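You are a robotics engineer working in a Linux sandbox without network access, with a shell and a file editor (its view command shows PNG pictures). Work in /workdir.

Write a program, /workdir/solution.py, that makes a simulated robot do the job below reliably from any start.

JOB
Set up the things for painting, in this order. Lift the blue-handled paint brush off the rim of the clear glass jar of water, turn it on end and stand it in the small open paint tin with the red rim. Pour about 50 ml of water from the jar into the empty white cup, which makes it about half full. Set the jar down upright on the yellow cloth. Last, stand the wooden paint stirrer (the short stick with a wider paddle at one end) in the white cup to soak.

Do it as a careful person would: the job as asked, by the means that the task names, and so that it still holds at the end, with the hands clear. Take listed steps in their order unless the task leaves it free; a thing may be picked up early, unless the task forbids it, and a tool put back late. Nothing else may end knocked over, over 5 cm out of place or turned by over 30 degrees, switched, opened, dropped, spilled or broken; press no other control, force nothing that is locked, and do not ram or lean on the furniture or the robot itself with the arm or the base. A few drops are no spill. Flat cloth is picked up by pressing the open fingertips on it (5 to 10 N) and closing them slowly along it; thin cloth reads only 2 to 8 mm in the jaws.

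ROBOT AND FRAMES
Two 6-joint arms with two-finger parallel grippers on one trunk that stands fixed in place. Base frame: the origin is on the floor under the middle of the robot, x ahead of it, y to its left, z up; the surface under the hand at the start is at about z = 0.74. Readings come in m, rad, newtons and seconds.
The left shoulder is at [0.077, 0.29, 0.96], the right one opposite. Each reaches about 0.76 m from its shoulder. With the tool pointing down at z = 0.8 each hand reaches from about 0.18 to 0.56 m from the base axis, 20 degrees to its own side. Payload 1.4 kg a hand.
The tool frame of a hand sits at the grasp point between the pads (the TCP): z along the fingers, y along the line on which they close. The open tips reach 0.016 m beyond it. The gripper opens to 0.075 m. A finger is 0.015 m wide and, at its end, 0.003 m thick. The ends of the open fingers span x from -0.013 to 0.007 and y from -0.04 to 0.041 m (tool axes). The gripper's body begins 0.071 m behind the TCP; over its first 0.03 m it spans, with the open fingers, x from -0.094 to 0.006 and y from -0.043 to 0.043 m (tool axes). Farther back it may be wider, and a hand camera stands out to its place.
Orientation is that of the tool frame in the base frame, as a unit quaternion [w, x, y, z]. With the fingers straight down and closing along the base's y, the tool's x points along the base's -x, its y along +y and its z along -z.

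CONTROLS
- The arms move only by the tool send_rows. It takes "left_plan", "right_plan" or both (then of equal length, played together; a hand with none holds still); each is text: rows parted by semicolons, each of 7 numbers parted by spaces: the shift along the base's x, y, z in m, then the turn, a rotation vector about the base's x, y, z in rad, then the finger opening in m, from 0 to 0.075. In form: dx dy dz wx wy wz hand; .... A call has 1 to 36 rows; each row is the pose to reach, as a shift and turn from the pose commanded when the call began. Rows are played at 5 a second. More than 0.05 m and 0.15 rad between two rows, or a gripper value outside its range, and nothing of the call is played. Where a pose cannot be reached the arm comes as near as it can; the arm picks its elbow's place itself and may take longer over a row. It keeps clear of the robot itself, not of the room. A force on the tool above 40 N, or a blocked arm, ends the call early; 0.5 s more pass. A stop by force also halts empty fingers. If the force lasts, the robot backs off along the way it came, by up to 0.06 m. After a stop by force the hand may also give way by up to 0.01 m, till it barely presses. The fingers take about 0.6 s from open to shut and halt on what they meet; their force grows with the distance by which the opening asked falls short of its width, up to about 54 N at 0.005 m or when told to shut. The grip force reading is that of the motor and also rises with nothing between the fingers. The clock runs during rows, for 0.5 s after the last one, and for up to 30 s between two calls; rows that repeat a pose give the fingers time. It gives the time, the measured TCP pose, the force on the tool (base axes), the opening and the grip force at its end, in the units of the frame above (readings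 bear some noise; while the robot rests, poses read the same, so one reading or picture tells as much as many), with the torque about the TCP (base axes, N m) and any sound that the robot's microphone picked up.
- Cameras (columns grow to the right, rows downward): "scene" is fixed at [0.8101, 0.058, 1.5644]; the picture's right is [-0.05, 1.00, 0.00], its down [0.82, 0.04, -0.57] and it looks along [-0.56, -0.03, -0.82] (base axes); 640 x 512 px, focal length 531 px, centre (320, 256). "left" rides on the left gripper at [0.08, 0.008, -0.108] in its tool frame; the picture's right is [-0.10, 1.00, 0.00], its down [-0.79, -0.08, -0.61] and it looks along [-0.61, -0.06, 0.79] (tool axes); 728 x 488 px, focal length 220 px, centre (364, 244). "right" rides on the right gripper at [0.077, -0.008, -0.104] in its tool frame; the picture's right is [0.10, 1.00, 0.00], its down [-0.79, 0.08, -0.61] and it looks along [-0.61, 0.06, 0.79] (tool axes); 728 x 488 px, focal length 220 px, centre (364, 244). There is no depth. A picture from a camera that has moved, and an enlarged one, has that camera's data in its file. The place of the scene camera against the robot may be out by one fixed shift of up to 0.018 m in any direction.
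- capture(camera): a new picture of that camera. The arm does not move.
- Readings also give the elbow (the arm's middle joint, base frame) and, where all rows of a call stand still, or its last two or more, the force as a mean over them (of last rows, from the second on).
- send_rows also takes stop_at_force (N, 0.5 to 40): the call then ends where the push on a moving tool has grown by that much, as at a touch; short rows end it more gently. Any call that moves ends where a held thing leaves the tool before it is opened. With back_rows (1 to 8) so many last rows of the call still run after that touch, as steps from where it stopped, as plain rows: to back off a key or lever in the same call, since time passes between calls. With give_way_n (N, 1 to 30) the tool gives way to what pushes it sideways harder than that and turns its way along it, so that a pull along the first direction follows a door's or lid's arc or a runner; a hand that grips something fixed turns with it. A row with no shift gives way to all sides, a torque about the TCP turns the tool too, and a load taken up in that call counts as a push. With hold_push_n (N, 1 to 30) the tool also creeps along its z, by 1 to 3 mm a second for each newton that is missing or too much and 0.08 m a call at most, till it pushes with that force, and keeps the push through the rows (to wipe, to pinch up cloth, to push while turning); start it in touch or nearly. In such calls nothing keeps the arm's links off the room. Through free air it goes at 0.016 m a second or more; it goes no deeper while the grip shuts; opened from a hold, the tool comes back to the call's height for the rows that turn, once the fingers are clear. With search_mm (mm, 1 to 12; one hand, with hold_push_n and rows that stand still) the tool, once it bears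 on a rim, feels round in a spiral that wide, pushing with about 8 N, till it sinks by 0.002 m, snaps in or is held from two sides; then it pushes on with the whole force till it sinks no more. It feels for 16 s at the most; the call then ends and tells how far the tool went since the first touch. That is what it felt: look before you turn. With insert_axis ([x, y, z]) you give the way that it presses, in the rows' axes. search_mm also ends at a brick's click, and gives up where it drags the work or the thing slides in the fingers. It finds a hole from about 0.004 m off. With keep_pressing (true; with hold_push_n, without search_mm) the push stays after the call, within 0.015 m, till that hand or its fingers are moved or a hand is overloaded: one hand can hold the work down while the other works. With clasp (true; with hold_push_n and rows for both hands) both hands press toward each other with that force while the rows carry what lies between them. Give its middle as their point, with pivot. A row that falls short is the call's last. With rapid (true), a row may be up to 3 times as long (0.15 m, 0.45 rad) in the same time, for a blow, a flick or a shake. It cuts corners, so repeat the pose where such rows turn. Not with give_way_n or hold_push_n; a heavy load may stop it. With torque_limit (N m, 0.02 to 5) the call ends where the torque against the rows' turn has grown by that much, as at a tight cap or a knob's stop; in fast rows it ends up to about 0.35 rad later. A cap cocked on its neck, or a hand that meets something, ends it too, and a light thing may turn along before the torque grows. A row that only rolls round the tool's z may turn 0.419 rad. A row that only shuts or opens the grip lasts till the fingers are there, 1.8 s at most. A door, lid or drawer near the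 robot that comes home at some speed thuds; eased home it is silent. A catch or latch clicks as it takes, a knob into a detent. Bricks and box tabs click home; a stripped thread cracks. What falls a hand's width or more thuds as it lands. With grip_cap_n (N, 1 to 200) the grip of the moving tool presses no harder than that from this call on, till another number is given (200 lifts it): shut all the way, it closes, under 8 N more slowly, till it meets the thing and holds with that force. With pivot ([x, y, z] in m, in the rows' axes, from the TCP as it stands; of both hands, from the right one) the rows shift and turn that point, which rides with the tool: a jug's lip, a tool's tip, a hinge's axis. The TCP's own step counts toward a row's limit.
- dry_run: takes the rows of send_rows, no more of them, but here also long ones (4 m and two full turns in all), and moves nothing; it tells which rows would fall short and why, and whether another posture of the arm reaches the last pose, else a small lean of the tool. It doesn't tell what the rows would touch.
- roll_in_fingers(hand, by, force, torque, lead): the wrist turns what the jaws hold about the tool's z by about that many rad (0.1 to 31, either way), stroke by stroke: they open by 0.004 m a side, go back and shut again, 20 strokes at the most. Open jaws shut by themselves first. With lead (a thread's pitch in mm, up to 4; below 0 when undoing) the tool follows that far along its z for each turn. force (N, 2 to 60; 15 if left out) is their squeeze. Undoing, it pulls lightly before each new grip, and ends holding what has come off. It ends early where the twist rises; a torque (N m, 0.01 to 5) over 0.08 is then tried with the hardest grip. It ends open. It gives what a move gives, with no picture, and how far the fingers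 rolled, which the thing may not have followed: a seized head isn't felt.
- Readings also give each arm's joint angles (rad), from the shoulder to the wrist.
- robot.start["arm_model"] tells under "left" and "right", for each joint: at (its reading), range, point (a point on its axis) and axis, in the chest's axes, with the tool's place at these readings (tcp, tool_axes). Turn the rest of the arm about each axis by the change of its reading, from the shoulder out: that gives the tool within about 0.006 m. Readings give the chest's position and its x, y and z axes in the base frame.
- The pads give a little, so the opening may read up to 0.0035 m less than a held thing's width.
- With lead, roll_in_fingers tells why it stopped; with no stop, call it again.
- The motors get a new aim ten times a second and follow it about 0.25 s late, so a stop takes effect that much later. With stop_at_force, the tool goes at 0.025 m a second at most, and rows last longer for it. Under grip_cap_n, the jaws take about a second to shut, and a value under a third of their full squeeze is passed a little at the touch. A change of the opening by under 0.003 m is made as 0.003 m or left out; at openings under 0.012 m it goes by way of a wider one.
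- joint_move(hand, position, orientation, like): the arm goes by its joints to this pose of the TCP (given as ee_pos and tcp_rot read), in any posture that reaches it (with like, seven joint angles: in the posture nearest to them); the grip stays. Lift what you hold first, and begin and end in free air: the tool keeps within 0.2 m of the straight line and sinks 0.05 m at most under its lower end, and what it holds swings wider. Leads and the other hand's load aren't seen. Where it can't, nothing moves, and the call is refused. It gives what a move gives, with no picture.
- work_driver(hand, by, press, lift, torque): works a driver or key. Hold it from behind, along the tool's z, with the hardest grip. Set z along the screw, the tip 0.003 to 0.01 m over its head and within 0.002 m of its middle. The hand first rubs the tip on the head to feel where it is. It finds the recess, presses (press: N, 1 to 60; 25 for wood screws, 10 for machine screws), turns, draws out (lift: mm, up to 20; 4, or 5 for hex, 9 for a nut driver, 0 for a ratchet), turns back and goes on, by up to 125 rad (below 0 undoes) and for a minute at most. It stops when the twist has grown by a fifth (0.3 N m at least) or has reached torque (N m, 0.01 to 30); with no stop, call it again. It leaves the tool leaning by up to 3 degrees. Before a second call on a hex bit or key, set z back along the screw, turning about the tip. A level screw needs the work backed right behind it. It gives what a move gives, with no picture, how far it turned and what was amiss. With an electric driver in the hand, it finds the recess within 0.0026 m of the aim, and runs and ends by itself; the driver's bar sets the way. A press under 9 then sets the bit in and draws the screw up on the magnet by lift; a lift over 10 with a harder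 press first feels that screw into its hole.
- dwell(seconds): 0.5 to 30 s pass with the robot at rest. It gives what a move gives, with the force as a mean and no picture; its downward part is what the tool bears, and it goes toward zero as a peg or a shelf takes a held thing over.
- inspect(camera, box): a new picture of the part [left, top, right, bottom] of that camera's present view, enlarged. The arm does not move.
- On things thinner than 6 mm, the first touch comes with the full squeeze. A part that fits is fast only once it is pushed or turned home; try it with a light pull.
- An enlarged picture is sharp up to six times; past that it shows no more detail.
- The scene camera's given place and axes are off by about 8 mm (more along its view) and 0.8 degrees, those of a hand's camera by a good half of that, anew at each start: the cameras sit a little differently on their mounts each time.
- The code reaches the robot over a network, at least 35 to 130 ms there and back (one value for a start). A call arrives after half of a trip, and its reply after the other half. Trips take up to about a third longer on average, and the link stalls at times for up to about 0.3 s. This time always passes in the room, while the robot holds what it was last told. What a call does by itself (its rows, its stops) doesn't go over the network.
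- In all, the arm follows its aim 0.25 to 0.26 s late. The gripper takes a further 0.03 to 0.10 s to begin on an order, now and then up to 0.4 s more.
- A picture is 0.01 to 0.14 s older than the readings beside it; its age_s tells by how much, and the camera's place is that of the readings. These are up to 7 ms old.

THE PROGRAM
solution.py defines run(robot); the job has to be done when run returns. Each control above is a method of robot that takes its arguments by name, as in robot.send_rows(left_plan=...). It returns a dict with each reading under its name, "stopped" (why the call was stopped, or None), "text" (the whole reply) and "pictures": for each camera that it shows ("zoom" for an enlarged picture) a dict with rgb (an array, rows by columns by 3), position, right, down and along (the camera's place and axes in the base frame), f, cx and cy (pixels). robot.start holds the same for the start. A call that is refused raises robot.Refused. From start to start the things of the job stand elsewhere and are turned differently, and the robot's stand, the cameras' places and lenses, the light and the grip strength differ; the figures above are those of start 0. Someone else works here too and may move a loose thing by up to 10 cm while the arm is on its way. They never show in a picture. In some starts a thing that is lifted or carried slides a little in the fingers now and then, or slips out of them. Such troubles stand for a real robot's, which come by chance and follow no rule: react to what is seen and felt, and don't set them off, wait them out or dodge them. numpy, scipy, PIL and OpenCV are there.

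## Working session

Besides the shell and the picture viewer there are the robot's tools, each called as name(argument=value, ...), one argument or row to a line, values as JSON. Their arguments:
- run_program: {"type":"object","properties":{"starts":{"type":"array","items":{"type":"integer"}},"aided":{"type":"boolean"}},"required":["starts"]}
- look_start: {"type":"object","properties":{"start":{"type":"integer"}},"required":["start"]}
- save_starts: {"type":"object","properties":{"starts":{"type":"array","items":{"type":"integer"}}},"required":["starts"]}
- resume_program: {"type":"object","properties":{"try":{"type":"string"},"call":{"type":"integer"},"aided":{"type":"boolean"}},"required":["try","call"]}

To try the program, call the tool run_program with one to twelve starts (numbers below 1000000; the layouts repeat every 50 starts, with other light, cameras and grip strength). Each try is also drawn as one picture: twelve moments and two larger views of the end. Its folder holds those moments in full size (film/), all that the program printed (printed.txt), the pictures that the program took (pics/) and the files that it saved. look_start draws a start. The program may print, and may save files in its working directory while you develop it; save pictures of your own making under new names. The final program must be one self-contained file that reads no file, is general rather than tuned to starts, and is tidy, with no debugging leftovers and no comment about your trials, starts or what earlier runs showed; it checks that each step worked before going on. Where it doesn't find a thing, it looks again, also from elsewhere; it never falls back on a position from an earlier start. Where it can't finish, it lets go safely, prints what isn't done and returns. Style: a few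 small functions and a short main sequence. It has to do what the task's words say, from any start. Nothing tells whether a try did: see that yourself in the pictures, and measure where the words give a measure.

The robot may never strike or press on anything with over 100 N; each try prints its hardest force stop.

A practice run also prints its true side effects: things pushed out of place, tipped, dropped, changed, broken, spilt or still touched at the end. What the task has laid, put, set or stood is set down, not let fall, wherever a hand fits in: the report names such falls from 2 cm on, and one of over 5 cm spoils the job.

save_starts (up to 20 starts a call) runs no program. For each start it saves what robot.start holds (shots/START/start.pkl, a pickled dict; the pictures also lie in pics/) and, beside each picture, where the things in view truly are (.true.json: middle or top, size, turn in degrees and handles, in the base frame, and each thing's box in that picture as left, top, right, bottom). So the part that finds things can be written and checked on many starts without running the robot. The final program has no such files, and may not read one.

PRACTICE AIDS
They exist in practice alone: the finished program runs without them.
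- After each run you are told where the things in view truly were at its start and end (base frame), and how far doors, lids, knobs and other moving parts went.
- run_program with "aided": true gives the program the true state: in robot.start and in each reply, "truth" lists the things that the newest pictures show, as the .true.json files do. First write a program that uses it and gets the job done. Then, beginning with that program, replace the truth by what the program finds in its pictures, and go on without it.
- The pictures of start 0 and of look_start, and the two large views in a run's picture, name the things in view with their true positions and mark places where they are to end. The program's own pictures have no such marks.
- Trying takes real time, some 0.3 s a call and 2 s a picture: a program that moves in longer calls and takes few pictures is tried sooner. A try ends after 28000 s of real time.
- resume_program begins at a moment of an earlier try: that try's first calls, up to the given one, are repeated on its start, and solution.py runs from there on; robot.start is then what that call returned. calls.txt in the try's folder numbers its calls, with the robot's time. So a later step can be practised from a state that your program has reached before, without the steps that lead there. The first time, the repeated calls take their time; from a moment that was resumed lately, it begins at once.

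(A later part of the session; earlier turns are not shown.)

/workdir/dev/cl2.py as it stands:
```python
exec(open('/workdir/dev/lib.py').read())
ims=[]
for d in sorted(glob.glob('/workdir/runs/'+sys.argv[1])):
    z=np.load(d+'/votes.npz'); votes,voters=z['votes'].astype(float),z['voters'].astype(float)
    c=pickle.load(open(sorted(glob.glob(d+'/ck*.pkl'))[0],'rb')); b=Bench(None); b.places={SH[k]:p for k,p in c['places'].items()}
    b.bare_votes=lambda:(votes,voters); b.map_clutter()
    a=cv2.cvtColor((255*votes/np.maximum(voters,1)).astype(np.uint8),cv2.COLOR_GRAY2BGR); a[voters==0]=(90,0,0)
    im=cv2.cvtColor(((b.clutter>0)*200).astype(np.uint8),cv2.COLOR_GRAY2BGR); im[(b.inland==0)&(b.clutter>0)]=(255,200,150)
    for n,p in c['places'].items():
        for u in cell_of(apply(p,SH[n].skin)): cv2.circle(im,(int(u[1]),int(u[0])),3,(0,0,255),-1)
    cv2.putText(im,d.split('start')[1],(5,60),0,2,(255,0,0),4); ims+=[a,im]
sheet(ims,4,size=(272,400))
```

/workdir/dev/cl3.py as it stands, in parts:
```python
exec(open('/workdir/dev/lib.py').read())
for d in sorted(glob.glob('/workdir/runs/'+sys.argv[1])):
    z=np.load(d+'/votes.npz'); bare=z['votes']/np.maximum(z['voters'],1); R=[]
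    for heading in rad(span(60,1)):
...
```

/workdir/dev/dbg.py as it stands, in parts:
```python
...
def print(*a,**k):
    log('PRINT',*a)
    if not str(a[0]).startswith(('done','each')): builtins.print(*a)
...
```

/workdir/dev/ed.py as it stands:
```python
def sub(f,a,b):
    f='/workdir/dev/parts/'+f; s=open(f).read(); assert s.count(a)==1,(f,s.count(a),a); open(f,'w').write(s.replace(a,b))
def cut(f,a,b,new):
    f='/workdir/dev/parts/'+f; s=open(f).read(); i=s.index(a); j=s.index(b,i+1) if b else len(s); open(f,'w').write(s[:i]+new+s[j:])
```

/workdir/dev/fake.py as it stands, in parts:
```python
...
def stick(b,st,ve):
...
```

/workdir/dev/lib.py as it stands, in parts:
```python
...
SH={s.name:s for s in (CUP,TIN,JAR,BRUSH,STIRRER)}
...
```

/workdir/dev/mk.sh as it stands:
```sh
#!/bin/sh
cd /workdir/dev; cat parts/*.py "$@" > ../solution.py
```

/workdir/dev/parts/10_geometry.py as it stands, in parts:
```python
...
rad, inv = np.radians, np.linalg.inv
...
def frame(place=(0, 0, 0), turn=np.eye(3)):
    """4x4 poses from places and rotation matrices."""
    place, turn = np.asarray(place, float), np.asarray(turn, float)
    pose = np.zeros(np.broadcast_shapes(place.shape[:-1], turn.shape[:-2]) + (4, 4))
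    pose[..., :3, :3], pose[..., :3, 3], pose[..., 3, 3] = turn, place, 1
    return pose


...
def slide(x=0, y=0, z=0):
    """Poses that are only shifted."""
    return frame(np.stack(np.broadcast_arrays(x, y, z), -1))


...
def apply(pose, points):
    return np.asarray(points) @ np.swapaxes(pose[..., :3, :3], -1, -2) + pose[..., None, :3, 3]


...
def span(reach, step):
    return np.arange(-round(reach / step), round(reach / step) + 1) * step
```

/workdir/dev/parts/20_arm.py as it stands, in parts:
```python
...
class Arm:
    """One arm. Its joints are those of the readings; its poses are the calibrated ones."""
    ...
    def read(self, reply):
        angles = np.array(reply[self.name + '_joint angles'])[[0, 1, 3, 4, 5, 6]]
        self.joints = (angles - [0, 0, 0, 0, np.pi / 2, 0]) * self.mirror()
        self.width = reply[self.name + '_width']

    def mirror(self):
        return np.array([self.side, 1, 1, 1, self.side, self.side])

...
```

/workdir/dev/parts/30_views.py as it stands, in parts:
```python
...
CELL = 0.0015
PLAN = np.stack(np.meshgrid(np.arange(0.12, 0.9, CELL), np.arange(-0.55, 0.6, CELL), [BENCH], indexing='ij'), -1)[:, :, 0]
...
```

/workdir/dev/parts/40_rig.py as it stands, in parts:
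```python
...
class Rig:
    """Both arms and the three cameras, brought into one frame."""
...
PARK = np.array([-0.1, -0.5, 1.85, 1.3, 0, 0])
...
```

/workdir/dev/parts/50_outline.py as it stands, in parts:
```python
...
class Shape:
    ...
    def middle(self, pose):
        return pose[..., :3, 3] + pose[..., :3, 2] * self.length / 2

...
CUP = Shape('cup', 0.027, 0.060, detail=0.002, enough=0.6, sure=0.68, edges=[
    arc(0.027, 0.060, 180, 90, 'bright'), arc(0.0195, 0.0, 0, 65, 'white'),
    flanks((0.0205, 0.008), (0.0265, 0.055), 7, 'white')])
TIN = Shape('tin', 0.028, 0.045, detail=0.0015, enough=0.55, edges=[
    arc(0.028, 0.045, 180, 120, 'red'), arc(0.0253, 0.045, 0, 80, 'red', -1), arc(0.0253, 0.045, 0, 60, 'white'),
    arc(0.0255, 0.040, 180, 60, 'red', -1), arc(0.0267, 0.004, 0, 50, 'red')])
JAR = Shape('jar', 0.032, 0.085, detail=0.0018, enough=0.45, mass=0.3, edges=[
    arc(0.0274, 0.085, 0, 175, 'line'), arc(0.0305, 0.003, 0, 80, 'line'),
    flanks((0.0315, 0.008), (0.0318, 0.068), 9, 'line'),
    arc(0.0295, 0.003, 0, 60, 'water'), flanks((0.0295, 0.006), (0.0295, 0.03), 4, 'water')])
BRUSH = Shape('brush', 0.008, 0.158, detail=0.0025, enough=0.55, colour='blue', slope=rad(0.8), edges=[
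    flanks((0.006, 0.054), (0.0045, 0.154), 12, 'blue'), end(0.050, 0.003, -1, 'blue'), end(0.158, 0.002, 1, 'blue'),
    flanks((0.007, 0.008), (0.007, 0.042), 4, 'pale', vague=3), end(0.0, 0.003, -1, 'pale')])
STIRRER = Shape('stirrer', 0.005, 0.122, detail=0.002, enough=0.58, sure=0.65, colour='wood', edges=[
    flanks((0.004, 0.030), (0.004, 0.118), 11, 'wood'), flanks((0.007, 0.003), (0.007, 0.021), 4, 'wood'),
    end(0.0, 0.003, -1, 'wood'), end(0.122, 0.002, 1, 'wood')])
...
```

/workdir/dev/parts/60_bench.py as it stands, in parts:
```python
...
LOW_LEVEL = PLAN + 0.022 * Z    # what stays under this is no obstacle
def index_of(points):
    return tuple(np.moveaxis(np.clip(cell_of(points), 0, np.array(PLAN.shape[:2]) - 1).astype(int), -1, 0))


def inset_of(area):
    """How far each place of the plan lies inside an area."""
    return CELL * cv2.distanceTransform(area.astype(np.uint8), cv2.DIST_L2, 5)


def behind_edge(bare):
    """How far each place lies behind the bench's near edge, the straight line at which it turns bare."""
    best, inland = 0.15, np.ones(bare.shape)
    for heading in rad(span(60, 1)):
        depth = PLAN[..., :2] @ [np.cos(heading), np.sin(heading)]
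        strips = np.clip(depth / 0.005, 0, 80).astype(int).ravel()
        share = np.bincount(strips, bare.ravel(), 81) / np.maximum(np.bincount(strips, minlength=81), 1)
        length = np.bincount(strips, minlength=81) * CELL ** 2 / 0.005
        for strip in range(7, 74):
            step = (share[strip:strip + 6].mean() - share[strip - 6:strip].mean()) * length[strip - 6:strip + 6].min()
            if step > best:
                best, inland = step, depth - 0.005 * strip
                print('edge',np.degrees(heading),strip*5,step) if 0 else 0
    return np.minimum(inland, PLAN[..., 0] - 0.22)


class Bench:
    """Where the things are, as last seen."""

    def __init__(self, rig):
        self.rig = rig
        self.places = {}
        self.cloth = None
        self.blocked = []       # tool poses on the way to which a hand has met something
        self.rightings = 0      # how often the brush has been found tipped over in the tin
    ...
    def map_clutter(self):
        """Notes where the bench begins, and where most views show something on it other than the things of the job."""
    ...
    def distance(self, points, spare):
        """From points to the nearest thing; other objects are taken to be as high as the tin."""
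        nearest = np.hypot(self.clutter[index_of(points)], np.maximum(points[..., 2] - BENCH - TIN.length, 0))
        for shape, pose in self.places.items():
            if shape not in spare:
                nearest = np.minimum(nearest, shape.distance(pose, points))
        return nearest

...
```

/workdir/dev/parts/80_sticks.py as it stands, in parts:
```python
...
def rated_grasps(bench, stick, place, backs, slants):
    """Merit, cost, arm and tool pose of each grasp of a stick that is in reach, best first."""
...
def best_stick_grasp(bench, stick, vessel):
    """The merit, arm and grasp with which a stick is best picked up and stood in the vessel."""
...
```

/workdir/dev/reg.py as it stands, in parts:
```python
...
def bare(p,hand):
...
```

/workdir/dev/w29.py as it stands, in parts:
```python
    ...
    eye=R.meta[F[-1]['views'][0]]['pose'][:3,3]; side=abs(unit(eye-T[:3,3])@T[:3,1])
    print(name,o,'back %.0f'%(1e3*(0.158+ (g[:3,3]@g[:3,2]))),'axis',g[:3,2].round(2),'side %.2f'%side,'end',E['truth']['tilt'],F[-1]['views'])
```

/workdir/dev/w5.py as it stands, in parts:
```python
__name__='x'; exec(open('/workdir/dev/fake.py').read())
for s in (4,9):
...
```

```bash
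cd /workdir/dev; python3 - <<'E'
from ed import *
cut('60_bench.py','def behind_edge(','class Bench','''def behind_edge(bare):
    """How far each place lies behind the bench's near edge: a long straight line across which it turns bare."""
    best, inland, pitch = 0.3, 1.0, 0.005
    for heading in rad(span(60, 1)):
        depth = PLAN[..., :2] @ [np.cos(heading), np.sin(heading)]
        strips = np.clip(depth[::2, ::2] / pitch, 0, 80).astype(int).ravel()
        cells = np.bincount(strips, minlength=81)
        share, length = np.bincount(strips, bare[::2, ::2].ravel(), 81) / np.maximum(cells, 1), cells * (2 * CELL) ** 2 / pitch
        for i in range(7, 74):
            step = (share[i:i + 6].mean() - share[i - 6:i].mean()) * length[i - 6:i + 6].min()
            if step > best:
                best, inland = step, depth - pitch * i
    return np.minimum(inland, PLAN[..., 0] - 0.22)


''')
sub('60_bench.py',"""        cells = np.bincount(strips, minlength=81)
        share, length = np.bincount(strips, bare[::2, ::2].ravel(), 81) / np.maximum(cells, 1), cells * (2 * CELL) ** 2 / pitch
""","""        cells = np.bincount(strips, minlength=81)
        share = np.bincount(strips, bare[::2, ::2].ravel(), 81) / np.maximum(cells, 1)
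        length = cells * (2 * CELL) ** 2 / pitch
""")
E
sed -i 's/(b.inland==0)/(b.inland<=0)/' cl2.py; time python3 cl2.py '064*'; cat fake.py | head -60
```

```text
# offline planner test on the saved layouts
exec(open('/workdir/dev/lib.py').read())
class R: pass
def world(s):
    r=R(); r.start=pickle.load(open(f'/workdir/shots/{s}/start.pkl','rb')); rig=Rig(r); T=truth(s); b=Bench(rig)
    for a in rig.arms:
        a.joints=PARK*a.mirror()
        def follow(path,speed=1,a=a):
            assert np.isfinite(path).all(); a.joints=path[-1]; a.last=path
        a.follow=follow
    for sh in (CUP,TIN,JAR): b.places[sh]=frame(T[NAMES[sh.name]]['centre'][:2]+[BENCH])
    c=T['paint brush']; b.places[BRUSH]=lying(BRUSH,c['centre'],rad(c['yaw']))
    c=T['paint stirrer']; b.places[STIRRER]=lying(STIRRER,c['centre'],rad(c['yaw']))
    if b.places[BRUSH][1,2]<0: b.places[BRUSH]=lying(BRUSH,T['paint brush']['centre'],rad(T['paint brush']['yaw']+180))
    near=np.full(PLAN.shape[:2],1.0)
    for n,t in T.items():
        if n not in NAMES.values() and 'size' in t:
            L=apply(inv(frame(t['centre'])@spin(2,rad(t['yaw']))),PLAN); near=np.minimum(near,np.hypot(*[np.maximum(abs(L[...,k])-t['size'][k]/2,0) for k in(0,1)]))
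    b.clutter=near
    c=T['yellow duster']['centre']; P=PLAN[::10,::10]; ins=0.1-np.linalg.norm((P-c)[...,:2],axis=-1); b.cloth=P[ins>.048],ins[ins>.048]
    return b
def go(b,a,goal):
    travel(b,a,goal); return room(b,a,a.last,a.opening,a.held).min()*1e3
def stick(b,st,ve):
    pre=''; val,a,g=best_stick_grasp(b,st,ve)
    if val<0.008:
        a,g,rest=best_shift(b,st,ve); a.opening=0.034; pre='SHIFT(%.0f)%s %.0f '%(val*1e3,a.name[0],merit(b,a,approach(g),0.034,spare=[st]).min()*1e3); go(b,a,backed(g,0.08)); a.held=st,inv(g)@b.places.pop(st); a.joints=a.solve(raised(g,0.04))
        pre+='(%.0f) '%go(b,a,tool_for(a,raised(rest,0.04))); a.held=None; b.places[st]=rest; go(b,a,a.links(PARK*a.mirror())[-1]); val,a,g=best_stick_grasp(b,st,ve)
    a.opening=0.034; m=merit(b,a,approach(g),0.034,spare=[st]).min()
    r1=go(b,a,backed(g,0.08)); a.held=st,inv(g)@b.places.pop(st); a.joints=a.solve(raised(g,0.04))
    v,P=best_stance(b,a,*a.held,ve); r2=go(b,a,tool_for(a,raised(P[0],0.01))); t=tool_for(a,P[-1]); a.joints=a.solve(backed(t,0.07)); a.held=None
    b.places[st]=P[-1]; r3=go(b,a,a.links(PARK*a.mirror())[-1])
    return pre+f"{a.name[0]} r{np.degrees(np.arcsin(g[2,1])):.0f} sl{np.degrees(np.arccos(-g[2,2])):.0f} {m*1e3:.0f}/{v*1e3:.0f} ({min(r1,r2,r3):.0f})"
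def jar(b):
    a,g=best_jar_grasp(b); a.opening=OPEN; m=merit(b,a,approach(g),OPEN,spare=[JAR]).min(); hd=np.degrees(np.arctan2(g[1,2],g[0,2]))
    r1=go(b,a,backed(g,0.08)); a.held=JAR,inv(g)@b.places.pop(JAR); a.joints=a.solve(raised(g,0.04))
    v,h=best_pour(b,a,a.held[1],a.pose()); r2=go(b,a,tool_for(a,pouring(b.places[CUP],h,0)))
    w,p=best_on_cloth(b,a,a.held[1],a.pose()); r3=go(b,a,tool_for(a,raised(p,0.04))); a.joints=a.solve(backed(tool_for(a,p),0.07)); a.held=None; b.places[JAR]=p
    r4=go(b,a,a.links(PARK*a.mirror())[-1])
    return f"{a.name[0]} dn{np.degrees(np.arcsin(-g[2,2])):.0f}{'f' if g[2,0]>0 else ''} hd{hd:.0f},{np.degrees(h[0]):.0f},{np.degrees(h[1]):.0f} {m*1e3:.0f}/{v*1e3:.0f}/{w*1e3:.0f} ({min(r1,r2,r3,r4):.0f})"
if __name__=='__main__':
  for s in eval(sys.argv[1]):
    t=time.time(); out=[]
    try:
        b=world(s); out.append(stick(b,BRUSH,TIN)); out.append(jar(b))
        p=b.places[STIRRER]; out.append(stick(b,STIRRER,CUP))
        m=frame(STIRRER.middle(p)); b.places[STIRRER]=m@spin(2,np.pi)@inv(m)@p; out.append(stick(b,STIRRER,CUP))
    except (Trouble,Retry,KeyError) as e: out.append('!! '+repr(e))
    print(s,' | '.join(out),'%.0fs'%(time.time()-t),flush=True)
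real	0m2.453s
user	0m2.487s
sys	0m0.136s
```

View /workdir/dev/m0.png

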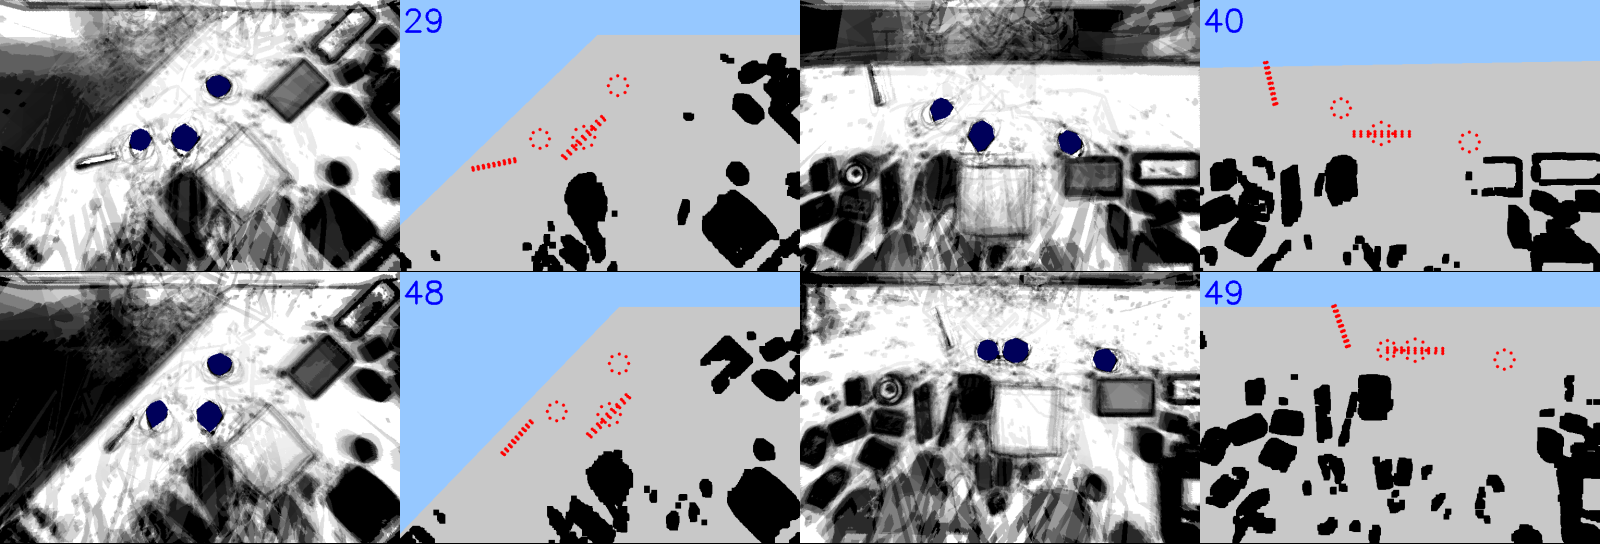

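```bash
cd /workdir/dev; cat > mc.py <<'E'
exec(open('/workdir/dev/fake.py').read().split("if __name__")[0])
def load(d,old=False):
    c=pickle.load(open(sorted(glob.glob(d+'/ck*.pkl'))[0],'rb')); r=Rig.__new__(Rig); r.__dict__.update(c['rig']); r.arms=[]
    for a in c['arms']:
        x=Arm.__new__(Arm); x.__dict__.update(a); r.arms.append(x); x.joints=PARK*x.mirror()
        def follow(path,speed=1,a=x):
            assert np.isfinite(path).all(); a.joints=path[-1]; a.last=path
        x.follow=follow
    b=Bench(r); b.__dict__.update(c['bench']); b.places={SH[k]:p for k,p in c['places'].items()}
    z=np.load(d+'/votes.npz'); votes,voters=z['votes'].astype(float),z['voters'].astype(float); b.bare_votes=lambda:(votes,voters); b.map_clutter()
    if old:
        free=(votes>=0.28*voters)|(PLAN[...,0]<0.27)
        for s,p in b.places.items(): free|=s.distance(p,LOW_LEVEL)<0.012
        b.clutter=inset_of(cv2.morphologyEx(free.astype(np.uint8), cv2.MORPH_CLOSE, np.ones((11, 11))))
    b.places[JAR]=frame(b.cloth[0].mean(0)); b.places[BRUSH]=b.places[TIN].copy()
    return b
_bs=best_shift
def best_shift(b,s,v):
    r=_bs(b,s,v); print('   back %.0f'%((s.length-(inv(b.places[s])@r[1])[2,3])*1e3),end=' '); return r
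if sys.argv[1]=='one':
    for old in (1,0):
        b=load('/workdir/runs/064_start48',old); p=b.places[STIRRER]; m=STIRRER.middle(p)
        b.places[STIRRER]=slide(0.492-m[0],-0.195-m[1])@p
        print(old,b.inland[index_of(np.array([.492,-.195]))],stick(b,STIRRER,CUP))
else:
    rng=np.random.default_rng(int(sys.argv[2]))
    for d in glob.glob('/workdir/runs/'+sys.argv[1]):
        n=0
        while n<14:
            b=load(d); p=b.places[STIRRER]; a=rng.uniform(0,6.28); r=rng.uniform(.05,.1); p=slide(r*np.cos(a),r*np.sin(a))@p
            sk=apply(p,STIRRER.skin)
            if b.distance(sk,[STIRRER]).min()<0.01 or b.inland[index_of(STIRRER.middle(p))]<0.0: continue
            n+=1; b.places[STIRRER]=p; t=time.time(); print(d[-2:],STIRRER.middle(p)[:2],'near %.0f'%(b.distance(sk,[STIRRER]).min()*1e3),end=' ')
            try: print(stick(b,STIRRER,CUP),'%.0fs'%(time.time()-t),flush=True)
            except (Trouble,Retry,TypeError) as e: print('!!',repr(e),flush=True)
E
export OMP_NUM_THREADS=1; python3 mc.py one; (python3 mc.py '064_start[24][98]' 0 > a.txt 2>&1 & python3 mc.py '064_start40' 1 > b.txt 2>&1; wait); cat a.txt b.txt
```

```text
48 [ 0.65 -0.2 ] near 72 r r10 sl22 19/18 (27) 1s
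48 [ 0.63 -0.3 ] near 146 r r0 sl20 21/24 (27) 1s
48 [ 0.62 -0.26] near 101 r r0 sl20 21/21 (27) 1s
48 [ 0.63 -0.25] near 101 r r0 sl20 21/24 (27) 1s
48 [ 0.59 -0.27] near 104 r r0 sl20 21/21 (27) 1s
48 [ 0.65 -0.27] near 126 r r10 sl22 19/18 (27) 1s
48 [ 0.65 -0.2 ] near 79 r r10 sl22 19/22 (27) 1s
48 [ 0.7  -0.22] near 122 r r20 sl28 16/22 (27) 0s
48 [ 0.65 -0.15] near 58 r r10 sl31 16/17 (27) 1s
48 [ 0.66 -0.24] near 109 r r10 sl22 18/18 (27) 1s
48 [ 0.61 -0.13] near 12    back 45 SHIFT(8)r 8 (9) r r0 sl20 21/21 (27) 2s
48 [ 0.68 -0.17] near 83 r r20 sl28 15/17 (27) 1s
48 [ 0.61 -0.27] near 112 r r0 sl20 21/21 (27) 1s
48 [ 0.63 -0.25] near 102 r r10 sl14 19/21 (27) 0s
29 [ 0.51 -0.25] near 22 r r0 sl10 17/14 (19) 1s
29 [ 0.6  -0.23] near 40 r r10 sl14 18/15 (26) 1s
29 [ 0.54 -0.25] near 13 r r0 sl10 21/14 (10) 1s
29 [ 0.66 -0.24] near 100 r r-20 sl22 17/15 (27) 1s
29 [ 0.62 -0.19] near 62    back 47 SHIFT(5)r 17 (31) r r10 sl14 18/15 (24) 1s
29 [ 0.56 -0.24] near 11 r r0 sl20 15/12 (8) 1s
29 [ 0.5  -0.24] near 17 r r0 sl0 17/8 (14) 1s
29 [ 0.52 -0.28] near 45 r r0 sl10 21/21 (27) 1s
29 [ 0.66 -0.3 ] near 132 r r-20 sl20 17/21 (27) 1s
29 [ 0.6  -0.35] near 133 r r0 sl20 21/21 (27) 1s
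29 [ 0.66 -0.22] near 91 r r-20 sl22 17/15 (27) 1s
29 [ 0.68 -0.32] near 155 r r-20 sl20 16/24 (27) 1s
29 [ 0.69 -0.27] near 115 !! Trouble('no hand can get at the stirrer')
29 [ 0.69 -0.29] near 129 !! Trouble('no hand can get at the stirrer')
49 [ 0.33 -0.07] near 17 l r-0 sl0 21/23 (15) 1s
49 [ 0.35 -0.2 ] near 41 r r0 sl10 19/19 (19) 1s
49 [ 0.31 -0.24] near 69 l r20 sl22 12/16 (13) 1s
49 [ 0.27 -0.07] near 11    back 93 SHIFT(5)l 21 (10) l r-0 sl0 21/23 (27) 2s
49 [ 0.24 -0.18] near 125    back 68 SHIFT(7)r 21 (20) r r-0 sl0 21/22 (25) 3s
49 [ 0.27 -0.19] near 121    back 48 SHIFT(-3)r 22 (47) r r-0 sl0 21/22 (27) 2s
49 [ 0.28 -0.22] near 100    back 28 SHIFT(-1)r 22 (52) r r-0 sl0 21/22 (27) 2s
49 [ 0.32 -0.17] near 63 l r10 sl10 19/23 (20) 1s
49 [ 0.3  -0.19] near 83 l r10 sl14 15/16 (18) 1s
49 [ 0.24 -0.08] near 45    back 94 SHIFT(5)l 20 (18) r r-0 sl0 21/22 (27) 3s
49 [ 0.35 -0.16] near 46 r r0 sl10 21/19 (19) 1s
49 [ 0.27 -0.08] near 23    back 54 SHIFT(7)l 21 (22) l r-0 sl0 21/23 (27) 2s
49 [ 0.32 -0.18] near 66 l r10 sl14 19/16 (27) 1s
49 [ 0.32 -0.1 ] near 36 l r-0 sl0 21/23 (25) 1s
40 [ 0.42 -0.27] near 89 r r0 sl10 21/23 (27) 1s
40 [ 0.33 -0.28] near 98 r r0 sl0 16/12 (27) 1s
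40 [ 0.39 -0.41] near 117 r r0 sl10 21/23 (27) 1s
40 [ 0.36 -0.42] near 152 r r0 sl10 21/16 (22) 1s
40 [ 0.32 -0.27] near 93 r r10 sl10 14/8 (27) 1s
40 [ 0.34 -0.28] near 95 r r0 sl0 21/12 (27) 1s
40 [ 0.41 -0.29] near 109 r r0 sl10 21/23 (27) 1s
40 [ 0.38 -0.29] near 97 r r0 sl10 21/23 (27) 1s
40 [ 0.36 -0.41] near 151 r r0 sl10 21/23 (27) 1s
40 [ 0.44 -0.37] near 67 r r0 sl10 21/23 (27) 1s
40 [ 0.41 -0.26] near 80 r r0 sl10 21/23 (27) 1s
40 [ 0.43 -0.33] near 89 r r0 sl10 21/23 (27) 1s
40 [ 0.4  -0.41] near 110 r r0 sl10 21/23 (27) 1s
40 [ 0.41 -0.27] near 91 r r0 sl10 21/23 (27) 1sTraceback (most recent call last):
  File "/workdir/dev/mc.py", line 24, in <module>
    print(old,b.inland[index_of(np.array([.492,-.195]))],stick(b,STIRRER,CUP))
                                                         ~~~~~^^^^^^^^^^^^^^^
  File "<string>", line 27, in stick
  File "/workdir/dev/mc.py", line 19, in best_shift
    r=_bs(b,s,v); print('   back %.0f'%((s.length-(inv(b.places[s])@r[1])[2,3])*1e3),end=' '); return r
  File "<string>", line 1297, in best_shift
Trouble: no hand can get at the stirrer
```

```bash
cd /workdir/dev; export OMP_NUM_THREADS=1; sed -i 's/for old in (1,0)/for old in (0,)/' mc.py; python3 mc.py one; cat > mc2.py <<'E'
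src=open('/workdir/dev/mc.py').read().split("if sys.argv[1]")[0]; exec(src)
for xy in ((0.69,-0.27),(0.69,-0.29),(0.70,-0.28),(0.68,-0.25)):
    b=load('/workdir/runs/064_start29'); p=b.places[STIRRER]; m=STIRRER.middle(p); p=b.places[STIRRER]=slide(xy[0]-m[0],xy[1]-m[1])@p
    for sl in (span(30,15),span(45,15),span(60,15)):
        G=rated_grasps(b,STIRRER,p,np.arange(0.01,0.122,0.02),sl); print(xy,len(sl),len(G),[(round(g[0]*1e3),round(g[1]*1e3),round((0.122-(inv(p)@g[3])[2,3])*1e3),round(np.degrees(np.arccos(-g[3][2,2])))) for g in G[:4]])
    print(best_stick_grasp(b,STIRRER,CUP)[0])
E
python3 mc2.py; sed -n '/^def best_shift/,/^def lay_h/p' parts/80_sticks.py
```

```text
0 -0.00921868260055797 r r0 sl20 21/21 (27)
(0.69, -0.27) 5 0 []
(0.69, -0.27) 7 0 []
(0.69, -0.27) 9 0 []
0
(0.69, -0.29) 5 0 []
(0.69, -0.29) 7 0 []
(0.69, -0.29) 9 0 []
0
(0.7, -0.28) 5 0 []
(0.7, -0.28) 7 0 []
(0.7, -0.28) 9 0 []
0
(0.68, -0.25) 5 0 []
(0.68, -0.25) 7 0 []
(0.68, -0.25) 9 0 []
0
def best_shift(bench, stick, vessel):
    """An arm, a grasp and a handier resting place for a stick that cannot be taken as it lies."""
    place = bench.places[stick]
    middle = stick.middle(place)
    dx, dy, turn = grid(span(0.16, 0.04), span(0.2, 0.04), rad(span(90, 30)))
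    middles = np.c_[dx + middle[0], dy + middle[1], np.full(len(dx), BENCH + 0.005)]
    rests = lying(stick, middles, turn + np.arctan2(-place[1, 2], -place[0, 2]))
    free = bench.vacancy(apply(rests, stick.skin), [stick]).min(1) > 0.03
    handy = np.where(free, handiness(bench, stick, vessel, rests), -1)
    rests, ways_off, handy = rests[handy > 0], np.hypot(dx, dy)[handy > 0], handy[handy > 0]
    best = (0, None, None, None)
    for value, _, arm, tool in rated_grasps(bench, stick, place, np.arange(0.01, stick.length, 0.02), span(30, 15))[:12]:
        tools = approach(rests @ inv(place) @ tool)
        values = np.minimum(handy, merit(bench, arm, tools, opening_for(stick), spare=[stick]).min(1))
        values = np.minimum(values, value + 0.005) - 0.02 * ways_off
        if len(values) and values.max() > best[0]:
            best = values.max(), arm, tool, rests[values.argmax()]
    if not best[1]:
        raise Trouble(f'no hand can get at the {stick.name}')
    return best[1:]


def lay_handier(bench, stick, vessel):
```

```bash
cd /workdir/dev; cp -r parts parts_bak10; ./mk.sh dbg.py
```

```text
(no output)
```

run_program(
  starts=[48,98,179,187,90,99,94,97],
  aided=true,
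)

```text
start 48: the program ran to its end; ended at 380 s after 346 calls; force stops 0; side effects: none; picture: runs/065_start48/film.png
truly, at the start (base frame, m): paint brush middle [0.52, 0.055, 0.83], turned -45.0 degrees; paint pot middle [0.375, 0.081, 0.763], turned 81.0 degrees; water jar middle [0.52, 0.053, 0.782], turned -45.0 degrees; mixing cup middle [0.511, -0.099, 0.77], turned 94.0 degrees; yellow duster middle [0.648, 0.232, 0.74], its own corners [[0.504, 0.235, 0.741], [0.64, 0.092, 0.741], [0.785, 0.228, 0.742], [0.65, 0.371, 0.741]], 100% lying open; paint stirrer middle [0.583, -0.21, 0.744], turned -41.0 degrees; stray screw middle [0.262, 0.394, 0.742], turned -66.0 degrees; spare floor panel middle [0.385, 0.385, 0.744], turned -45.0 degrees
truly, at the end (base frame, m): paint brush middle [0.393, 0.095, 0.823], turned -135.0 degrees; paint pot middle [0.38, 0.083, 0.763], turned 83.0 degrees; water jar middle [0.656, 0.228, 0.783], turned 26.0 degrees; mixing cup middle [0.515, -0.092, 0.77], turned 88.0 degrees; yellow duster middle [0.648, 0.232, 0.74], its own corners [[0.504, 0.235, 0.741], [0.64, 0.092, 0.741], [0.785, 0.228, 0.742], [0.65, 0.371, 0.741]], 100% lying open; paint stirrer middle [0.528, -0.104, 0.797], turned 135.0 degrees; spare floor panel middle [0.385, 0.385, 0.744], turned -45.0 degrees; stray screw middle [0.407, 0.272, 0.742], turned 10.0 degrees
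truly, parts that move: drill switch turns from 0 (shut) to 24 (open) degrees: -0 at the start, -0 to -0 on the way, -0 at the end
the cup holds about 49 ml
the stirrer is not where it was; trying again

start 98: the program ran to its end; ended at 353 s after 315 calls; force stops 0; side effects: none; picture: runs/065_start98/film.png
truly, at the start (base frame, m): paint brush middle [0.52, 0.055, 0.83], turned -45.0 degrees; paint pot middle [0.375, 0.081, 0.763], turned 81.0 degrees; water jar middle [0.52, 0.053, 0.782], turned -45.0 degrees; mixing cup middle [0.511, -0.099, 0.77], turned 94.0 degrees; yellow duster middle [0.648, 0.232, 0.74], its own corners [[0.504, 0.235, 0.741], [0.64, 0.092, 0.741], [0.785, 0.228, 0.742], [0.649, 0.371, 0.741]], 100% lying open; paint stirrer middle [0.583, -0.21, 0.744], turned -41.0 degrees; stray screw middle [0.262, 0.394, 0.742], turned -66.0 degrees; spare floor panel middle [0.385, 0.386, 0.744], turned -45.0 degrees
truly, at the end (base frame, m): paint brush middle [0.388, 0.092, 0.823], turned 46.0 degrees; paint pot middle [0.376, 0.081, 0.763], turned 81.0 degrees; water jar middle [0.637, 0.232, 0.783], turned 31.0 degrees; mixing cup middle [0.511, -0.099, 0.77], turned 94.0 degrees; yellow duster middle [0.648, 0.232, 0.74], its own corners [[0.504, 0.235, 0.741], [0.64, 0.092, 0.741], [0.785, 0.228, 0.742], [0.649, 0.371, 0.741]], 100% lying open; paint stirrer middle [0.525, -0.108, 0.797], turned 145.0 degrees; spare floor panel middle [0.385, 0.386, 0.744], turned -45.0 degrees; stray screw middle [0.407, 0.272, 0.742], turned 10.0 degrees; loading ramp middle [0.207, 0.528, 0.746], turned -45.0 degrees; sanding block middle [0.435, 0.527, 0.753], turned 43.0 degrees
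truly, parts that move: drill switch turns from 0 (shut) to 24 (open) degrees: -0 at the start, -0 to -0 on the way, -0 at the end
the cup holds about 52 ml

start 179: the program ran to its end; ended at 348 s after 312 calls; force stops 0; side effects: none; picture: runs/065_start179/film.png
truly, at the start (base frame, m): paint brush middle [0.52, -0.016, 0.83], turned -45.0 degrees; paint pot middle [0.37, 0.079, 0.763], turned -39.0 degrees; water jar middle [0.52, -0.017, 0.782], turned -45.0 degrees; mixing cup middle [0.525, -0.144, 0.77], turned 130.0 degrees; yellow duster middle [0.648, 0.162, 0.74], its own corners [[0.504, 0.165, 0.741], [0.64, 0.021, 0.741], [0.785, 0.157, 0.742], [0.649, 0.301, 0.741]], 100% lying open; paint stirrer middle [0.599, -0.276, 0.744], turned -78.0 degrees; stray screw middle [0.262, 0.323, 0.742], turned -66.0 degrees; spare floor panel middle [0.385, 0.315, 0.744], turned -45.0 degrees
truly, at the end (base frame, m): paint brush middle [0.365, 0.061, 0.823], turned 33.0 degrees; paint pot middle [0.369, 0.077, 0.763], turned -39.0 degrees; water jar middle [0.61, 0.148, 0.783], turned -63.0 degrees; mixing cup middle [0.525, -0.144, 0.77], turned 130.0 degrees; yellow duster middle [0.648, 0.162, 0.74], its own corners [[0.504, 0.165, 0.741], [0.64, 0.021, 0.741], [0.785, 0.157, 0.742], [0.649, 0.3, 0.741]], 100% lying open; paint stirrer middle [0.537, -0.156, 0.797], turned 135.0 degrees; stray screw middle [0.262, 0.323, 0.742], turned -66.0 degrees; spare floor panel middle [0.385, 0.315, 0.744], turned -45.0 degrees; loading ramp middle [0.207, 0.458, 0.746], turned -45.0 degrees; plywood bracket blank middle [0.332, 0.481, 0.742], turned -58.0 degrees; sanding block middle [0.435, 0.456, 0.753], turned 43.0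 degrees; red bracket blank middle [0.307, 0.559, 0.742], turned -21.0 degrees; white bracket blank middle [0.23, 0.583, 0.742], turned -45.0 degrees; drill switch middle [0.418, 0.552, 0.754], turned to -0.0 degrees (shut 0.0, open 24.0); drill chuck middle [0.437, 0.649, 0.861], turned to 0.0 degrees (shut 0.0, open 360.0); drill feed handle middle [0.471, 0.68, 0.969], slid to -0.0 (shut 0.0, open 0.03)
truly, parts that move: drill switch turns from 0 (shut) to 24 (open) degrees: -0 at the start, -0 to -0 on the way, -0 at the end; charger start button slides from 0 (shut) to 2 (open) mm: -0 at the start, -0 to -0 on the way, -0 at the end; drill chuck turns from 0 (shut) to 360 (open) degrees: 0 at the start, 0 to 0 on the way, 0 at the end; drill feed handle slides from 0 (shut) to 30 (open) mm: -0 at the start, -0 to -0 on the way, -0 at the end
the cup holds about 48 ml

start 187: the program ran to its end; ended at 333 s after 300 calls; force stops 0; side effects: none; picture: runs/065_start187/film.png
truly, at the start (base frame, m): paint brush middle [0.52, -0.016, 0.83], turned -45.0 degrees; paint pot middle [0.361, 0.014, 0.763], turned 86.0 degrees; water jar middle [0.52, -0.018, 0.782], turned -45.0 degrees; mixing cup middle [0.593, -0.078, 0.77], turned -70.0 degrees; yellow duster middle [0.648, 0.161, 0.74], its own corners [[0.504, 0.165, 0.741], [0.64, 0.021, 0.741], [0.785, 0.157, 0.742], [0.65, 0.3, 0.741]], 100% lying open; paint stirrer middle [0.604, -0.239, 0.744], turned -100.0 degrees; spare floor panel middle [0.385, 0.315, 0.744], turned -45.0 degrees
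truly, at the end (base frame, m): paint brush middle [0.364, 0.031, 0.823], turned 108.0 degrees; paint pot middle [0.362, 0.016, 0.763], turned 85.0 degrees; water jar middle [0.619, 0.134, 0.783], turned -45.0 degrees; mixing cup middle [0.593, -0.079, 0.77], turned -70.0 degrees; yellow duster middle [0.648, 0.161, 0.74], its own corners [[0.504, 0.165, 0.741], [0.64, 0.021, 0.741], [0.785, 0.157, 0.742], [0.65, 0.3, 0.741]], 100% lying open; paint stirrer middle [0.61, -0.084, 0.797], turned 164.0 degrees; stray screw middle [0.262, 0.323, 0.742], turned -66.0 degrees; loading ramp middle [0.207, 0.457, 0.746], turned -45.0 degrees; spare floor panel middle [0.385, 0.315, 0.744], turned -45.0 degrees; plywood bracket blank middle [0.332, 0.481, 0.742], turned -58.0 degrees; sanding block middle [0.435, 0.456, 0.753], turned 43.0 degrees; red bracket blank middle [0.307, 0.559, 0.742], turned -21.0 degrees; white bracket blank middle [0.23, 0.583, 0.742], turned -45.0 degrees; drill switch middle [0.418, 0.552, 0.754], turned to -0.0 degrees (shut 0.0, open 24.0); drill chuck middle [0.437, 0.649, 0.861], turned to 0.0 degrees (shut 0.0, open 360.0); drill feed handle middle [0.471, 0.68, 0.969], slid to -0.0 (shut 0.0, open 0.03)
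truly, parts that move: drill switch turns from 0 (shut) to 24 (open) degrees: -0 at the start, -0 to -0 on the way, -0 at the end; drill chuck turns from 0 (shut) to 360 (open) degrees: 0 at the start, 0 to 0 on the way, 0 at the end; drill feed handle slides from 0 (shut) to 30 (open) mm: -0 at the start, -0 to -0 on the way, -0 at the end; charger start button slides from 0 (shut) to 2 (open) mm: -0 at the start, -0 to -0 on the way, -0 at the end
the cup holds about 50 ml

start 90: the program ran to its end; ended at 395 s after 393 calls; force stops 0; side effects: none; picture: runs/065_start90/film.png
truly, at the start (base frame, m): paint brush middle [0.506, -0.029, 0.83], turned -90.0 degrees; paint pot middle [0.53, 0.224, 0.763], turned -148.0 degrees; water jar middle [0.505, -0.03, 0.782], turned -90.0 degrees; mixing cup middle [0.431, -0.145, 0.77], turned -165.0 degrees; yellow duster middle [0.723, 0.006, 0.74], its own corners [[0.623, 0.11, 0.741], [0.617, -0.088, 0.741], [0.816, -0.094, 0.742], [0.822, 0.103, 0.741]], 100% lying open; paint stirrer middle [0.362, -0.346, 0.744], turned 12.0 degrees; model skip middle [0.63, -0.145, 0.763], turned 0.0 degrees
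truly, at the end (base frame, m): paint brush middle [0.525, 0.238, 0.823], turned -92.0 degrees; paint pot middle [0.529, 0.225, 0.763], turned -148.0 degrees; water jar middle [0.685, -0.016, 0.783], turned -75.0 degrees; mixing cup middle [0.431, -0.146, 0.77], turned -165.0 degrees; yellow duster middle [0.723, 0.006, 0.74], its own corners [[0.623, 0.11, 0.741], [0.617, -0.088, 0.741], [0.816, -0.094, 0.742], [0.822, 0.103, 0.741]], 100% lying open; paint stirrer middle [0.443, -0.158, 0.798], turned 138.0 degrees; near cab door middle [0.325, -0.695, 0.899], turned to 0.0 degrees (shut 0.0, open 80.0)
truly, parts that move: near cab door turns from 0 (shut) to 80 (open) degrees: 0 at the start, 0 to 0 on the way, 0 at the end; drill switch turns from 0 (shut) to 24 (open) degrees: -0 at the start, -0 to -0 on the way, -0 at the end
the tin is not where it was; trying again
the cup holds about 53 ml

start 99: the program ran to its end; ended at 390 s after 326 calls; force stops 0; side effects: none; picture: runs/065_start99/film.png
truly, at the start (base frame, m): paint brush middle [0.356, 0.071, 0.83], turned -90.0 degrees; paint pot middle [0.38, 0.327, 0.763], turned 73.0 degrees; water jar middle [0.355, 0.07, 0.782], turned -90.0 degrees; mixing cup middle [0.353, -0.01, 0.77], turned -169.0 degrees; yellow duster middle [0.573, 0.106, 0.74], its own corners [[0.473, 0.21, 0.741], [0.467, 0.012, 0.741], [0.666, 0.006, 0.742], [0.672, 0.203, 0.741]], 100% lying open; paint stirrer middle [0.289, -0.143, 0.744], turned 19.0 degrees; stray screw middle [0.432, -0.107, 0.742], turned -106.0 degrees; model skip middle [0.48, -0.045, 0.763], turned 0.0 degrees; model timber middle [0.535, -0.188, 0.747], turned -85.0 degrees; model timber middle [0.56, -0.125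, 0.747], turned -104.0 degrees; spare wheel middle [0.47, -0.295, 0.751], turned -90.0 degrees; model timber middle [0.55, -0.21, 0.747], turned -86.0 degrees; cup of nuts middle [0.605, -0.035, 0.77], turned -90.0 degrees
truly, at the end (base frame, m): paint brush middle [0.371, 0.314, 0.823], turned -83.0 degrees; paint pot middle [0.377, 0.325, 0.763], turned 75.0 degrees; water jar middle [0.579, 0.111, 0.783], turned -20.0 degrees; mixing cup middle [0.354, -0.009, 0.77], turned -169.0 degrees; yellow duster middle [0.573, 0.106, 0.74], its own corners [[0.473, 0.21, 0.741], [0.467, 0.012, 0.741], [0.666, 0.006, 0.742], [0.672, 0.203, 0.741]], 100% lying open; paint stirrer middle [0.348, 0.007, 0.798], turned -79.0 degrees; far cab door middle [0.349, -0.595, 0.899], turned to 0.0 degrees (shut 0.0, open 80.0); spare wheel middle [0.47, -0.295, 0.751], turned -90.0 degrees; green battery middle [0.48, -0.4, 0.75], turned -86.0 degrees; model truck middle [0.262, -0.807, 0.885], turned -90.0 degrees; truck front wheels middle [0.262, -0.615, 0.783], turned to -0.0 degrees (shut 0.0, open 360.0); spare floor panel middle [0.495, 0.4, 0.744], turned -90.0 degrees; stray screw middle [0.432, -0.107, 0.742], turned -106.0 degrees; model timber middle [0.535, -0.188, 0.747], turned -85.0 degrees; model timber middle [0.55, -0.21, 0.747], turned -86.0 degrees
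truly, parts that move: far cab door turns from 0 (shut) to 80 (open) degrees: 0 at the start, 0 to 0 on the way, 0 at the end; near cab door turns from 0 (shut) to 80 (open) degrees: 0 at the start, 0 to 0 on the way, 0 at the end; drill switch turns from 0 (shut) to 24 (open) degrees: -0 at the start, -0 to -0 on the way, -0 at the end; charger start button slides from 0 (shut) to 2 (open) mm: -0 at the start, -0 to -0 on the way, -0 at the end; truck front wheels turns from 0 (shut) to 360 (open) degrees: -0 at the start, -0 to -0 on the way, -0 at the end
the cup holds about 52 ml
the stirrer had to be laid where it is easier to take; trying again

start 94: the program ran to its end; ended at 366 s after 302 calls; force stops 0; side effects: none; picture: runs/065_start94/film.png
truly, at the start (base frame, m): paint brush middle [0.406, 0.071, 0.83], turned -90.0 degrees; paint pot middle [0.409, 0.147, 0.763], turned 174.0 degrees; water jar middle [0.405, 0.07, 0.782], turned -90.0 degrees; mixing cup middle [0.432, -0.161, 0.77], turned -119.0 degrees; yellow duster middle [0.623, 0.106, 0.74], its own corners [[0.523, 0.21, 0.741], [0.517, 0.012, 0.741], [0.716, 0.006, 0.742], [0.722, 0.203, 0.741]], 100% lying open; paint stirrer middle [0.321, -0.247, 0.744], turned -61.0 degrees; model skip middle [0.53, -0.045, 0.763], turned 0.0 degrees; stray screw middle [0.48, 0.305, 0.742], turned -35.0 degrees; spare wheel middle [0.52, -0.295, 0.751], turned -90.0 degrees; model timber middle [0.585, -0.188, 0.747], turned -85.0 degrees; model timber middle [0.6, -0.21, 0.747], turned -86.0 degrees; model timber middle [0.61, -0.125, 0.747], turned -104.0 degrees; green battery middle [0.53, -0.4, 0.75], turned -86.0 degrees; model pallet middle [0.625, -0.305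, 0.745], turned -99.0 degrees; spare floor panel middle [0.545, 0.4, 0.744], turned -90.0 degrees
truly, at the end (base frame, m): paint brush middle [0.41, 0.13, 0.823], turned -74.0 degrees; paint pot middle [0.409, 0.145, 0.763], turned 174.0 degrees; water jar middle [0.621, 0.084, 0.783], turned -147.0 degrees; mixing cup middle [0.434, -0.16, 0.77], turned -119.0 degrees; yellow duster middle [0.623, 0.106, 0.74], its own corners [[0.523, 0.21, 0.741], [0.517, 0.012, 0.741], [0.716, 0.006, 0.742], [0.722, 0.203, 0.741]], 100% lying open; paint stirrer middle [0.449, -0.168, 0.798], turned 155.0 degrees; near cab door middle [0.225, -0.595, 0.899], turned to 0.0 degrees (shut 0.0, open 80.0); far cab door middle [0.399, -0.595, 0.899], turned to 0.0 degrees (shut 0.0, open 80.0); model truck middle [0.312, -0.807, 0.885], turned -90.0 degrees; stray screw middle [0.48, 0.305, 0.742], turned -35.0 degrees; stray screw middle [0.491, -0.231, 0.742], turned 20.0 degrees; truck front wheels middle [0.312, -0.615, 0.783], turned to -0.0 degrees (shut 0.0, open 360.0); spare wheel middle [0.52, -0.295, 0.751], turned -90.0 degrees; green battery middle [0.53, -0.4, 0.75], turned -86.0 degrees
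truly, parts that move: near cab door turns from 0 (shut) to 80 (open) degrees: 0 at the start, 0 to 0 on the way, 0 at the end; far cab door turns from 0 (shut) to 80 (open) degrees: 0 at the start, 0 to 0 on the way, 0 at the end; truck front wheels turns from 0 (shut) to 360 (open) degrees: -0 at the start, -0 to -0 on the way, -0 at the end
the cup holds about 51 ml

start 97: the program ran to its end; ended at 378 s after 309 calls; force stops 0; side effects: none; picture: runs/065_start97/film.png
truly, at the start (base frame, m): paint brush middle [0.406, 0.071, 0.83], turned -90.0 degrees; paint pot middle [0.316, 0.241, 0.763], turned 116.0 degrees; water jar middle [0.405, 0.07, 0.782], turned -90.0 degrees; mixing cup middle [0.417, -0.13, 0.77], turned -169.0 degrees; yellow duster middle [0.623, 0.106, 0.74], its own corners [[0.523, 0.21, 0.741], [0.517, 0.012, 0.741], [0.716, 0.006, 0.742], [0.722, 0.203, 0.741]], 100% lying open; paint stirrer middle [0.284, -0.137, 0.744], turned -63.0 degrees; model skip middle [0.53, -0.045, 0.763], turned 0.0 degrees; spare wheel middle [0.52, -0.295, 0.751], turned -90.0 degrees; model timber middle [0.585, -0.188, 0.747], turned -85.0 degrees; model timber middle [0.6, -0.21, 0.747], turned -86.0 degrees; model timber middle [0.61, -0.125, 0.747], turned -104.0 degrees; green battery middle [0.53, -0.4, 0.75], turned -86.0 degrees; spare floor panel middle [0.545, 0.4, 0.744], turned -90.0 degrees; cup of nuts middle [0.655, -0.035, 0.77], turned -90.0 degrees; model pallet middle [0.625, -0.305, 0.745], turned -99.0 degrees
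truly, at the end (base frame, m): paint brush middle [0.327, 0.221, 0.823], turned 131.0 degrees; paint pot middle [0.319, 0.235, 0.763], turned 119.0 degrees; water jar middle [0.601, 0.094, 0.783], turned -119.0 degrees; mixing cup middle [0.418, -0.129, 0.77], turned -169.0 degrees; yellow duster middle [0.623, 0.106, 0.74], its own corners [[0.523, 0.21, 0.741], [0.517, 0.012, 0.741], [0.716, 0.006, 0.742], [0.722, 0.203, 0.741]], 100% lying open; paint stirrer middle [0.431, -0.141, 0.797], turned 139.0 degrees; near cab door middle [0.225, -0.595, 0.899], turned to 0.0 degrees (shut 0.0, open 80.0); far cab door middle [0.399, -0.595, 0.899], turned to 0.0 degrees (shut 0.0, open 80.0); model truck middle [0.312, -0.807, 0.885], turned -90.0 degrees; stray screw middle [0.491, -0.231, 0.742], turned 20.0 degrees; spare wheel middle [0.52, -0.295, 0.751], turned -90.0 degrees; green battery middle [0.53, -0.4, 0.75], turned -86.0 degrees
truly, parts that move: far cab door turns from 0 (shut) to 80 (open) degrees: 0 at the start, 0 to 0 on the way, 0 at the end; truck front wheels turns from 0 (shut) to 360 (open) degrees: -0 at the start, -0 to -0 on the way, -0 at the end; near cab door turns from 0 (shut) to 80 (open) degrees: 0 at the start, 0 to 0 on the way, 0 at the end
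the cup holds about 48 ml
the stirrer is not where it was; trying again
```

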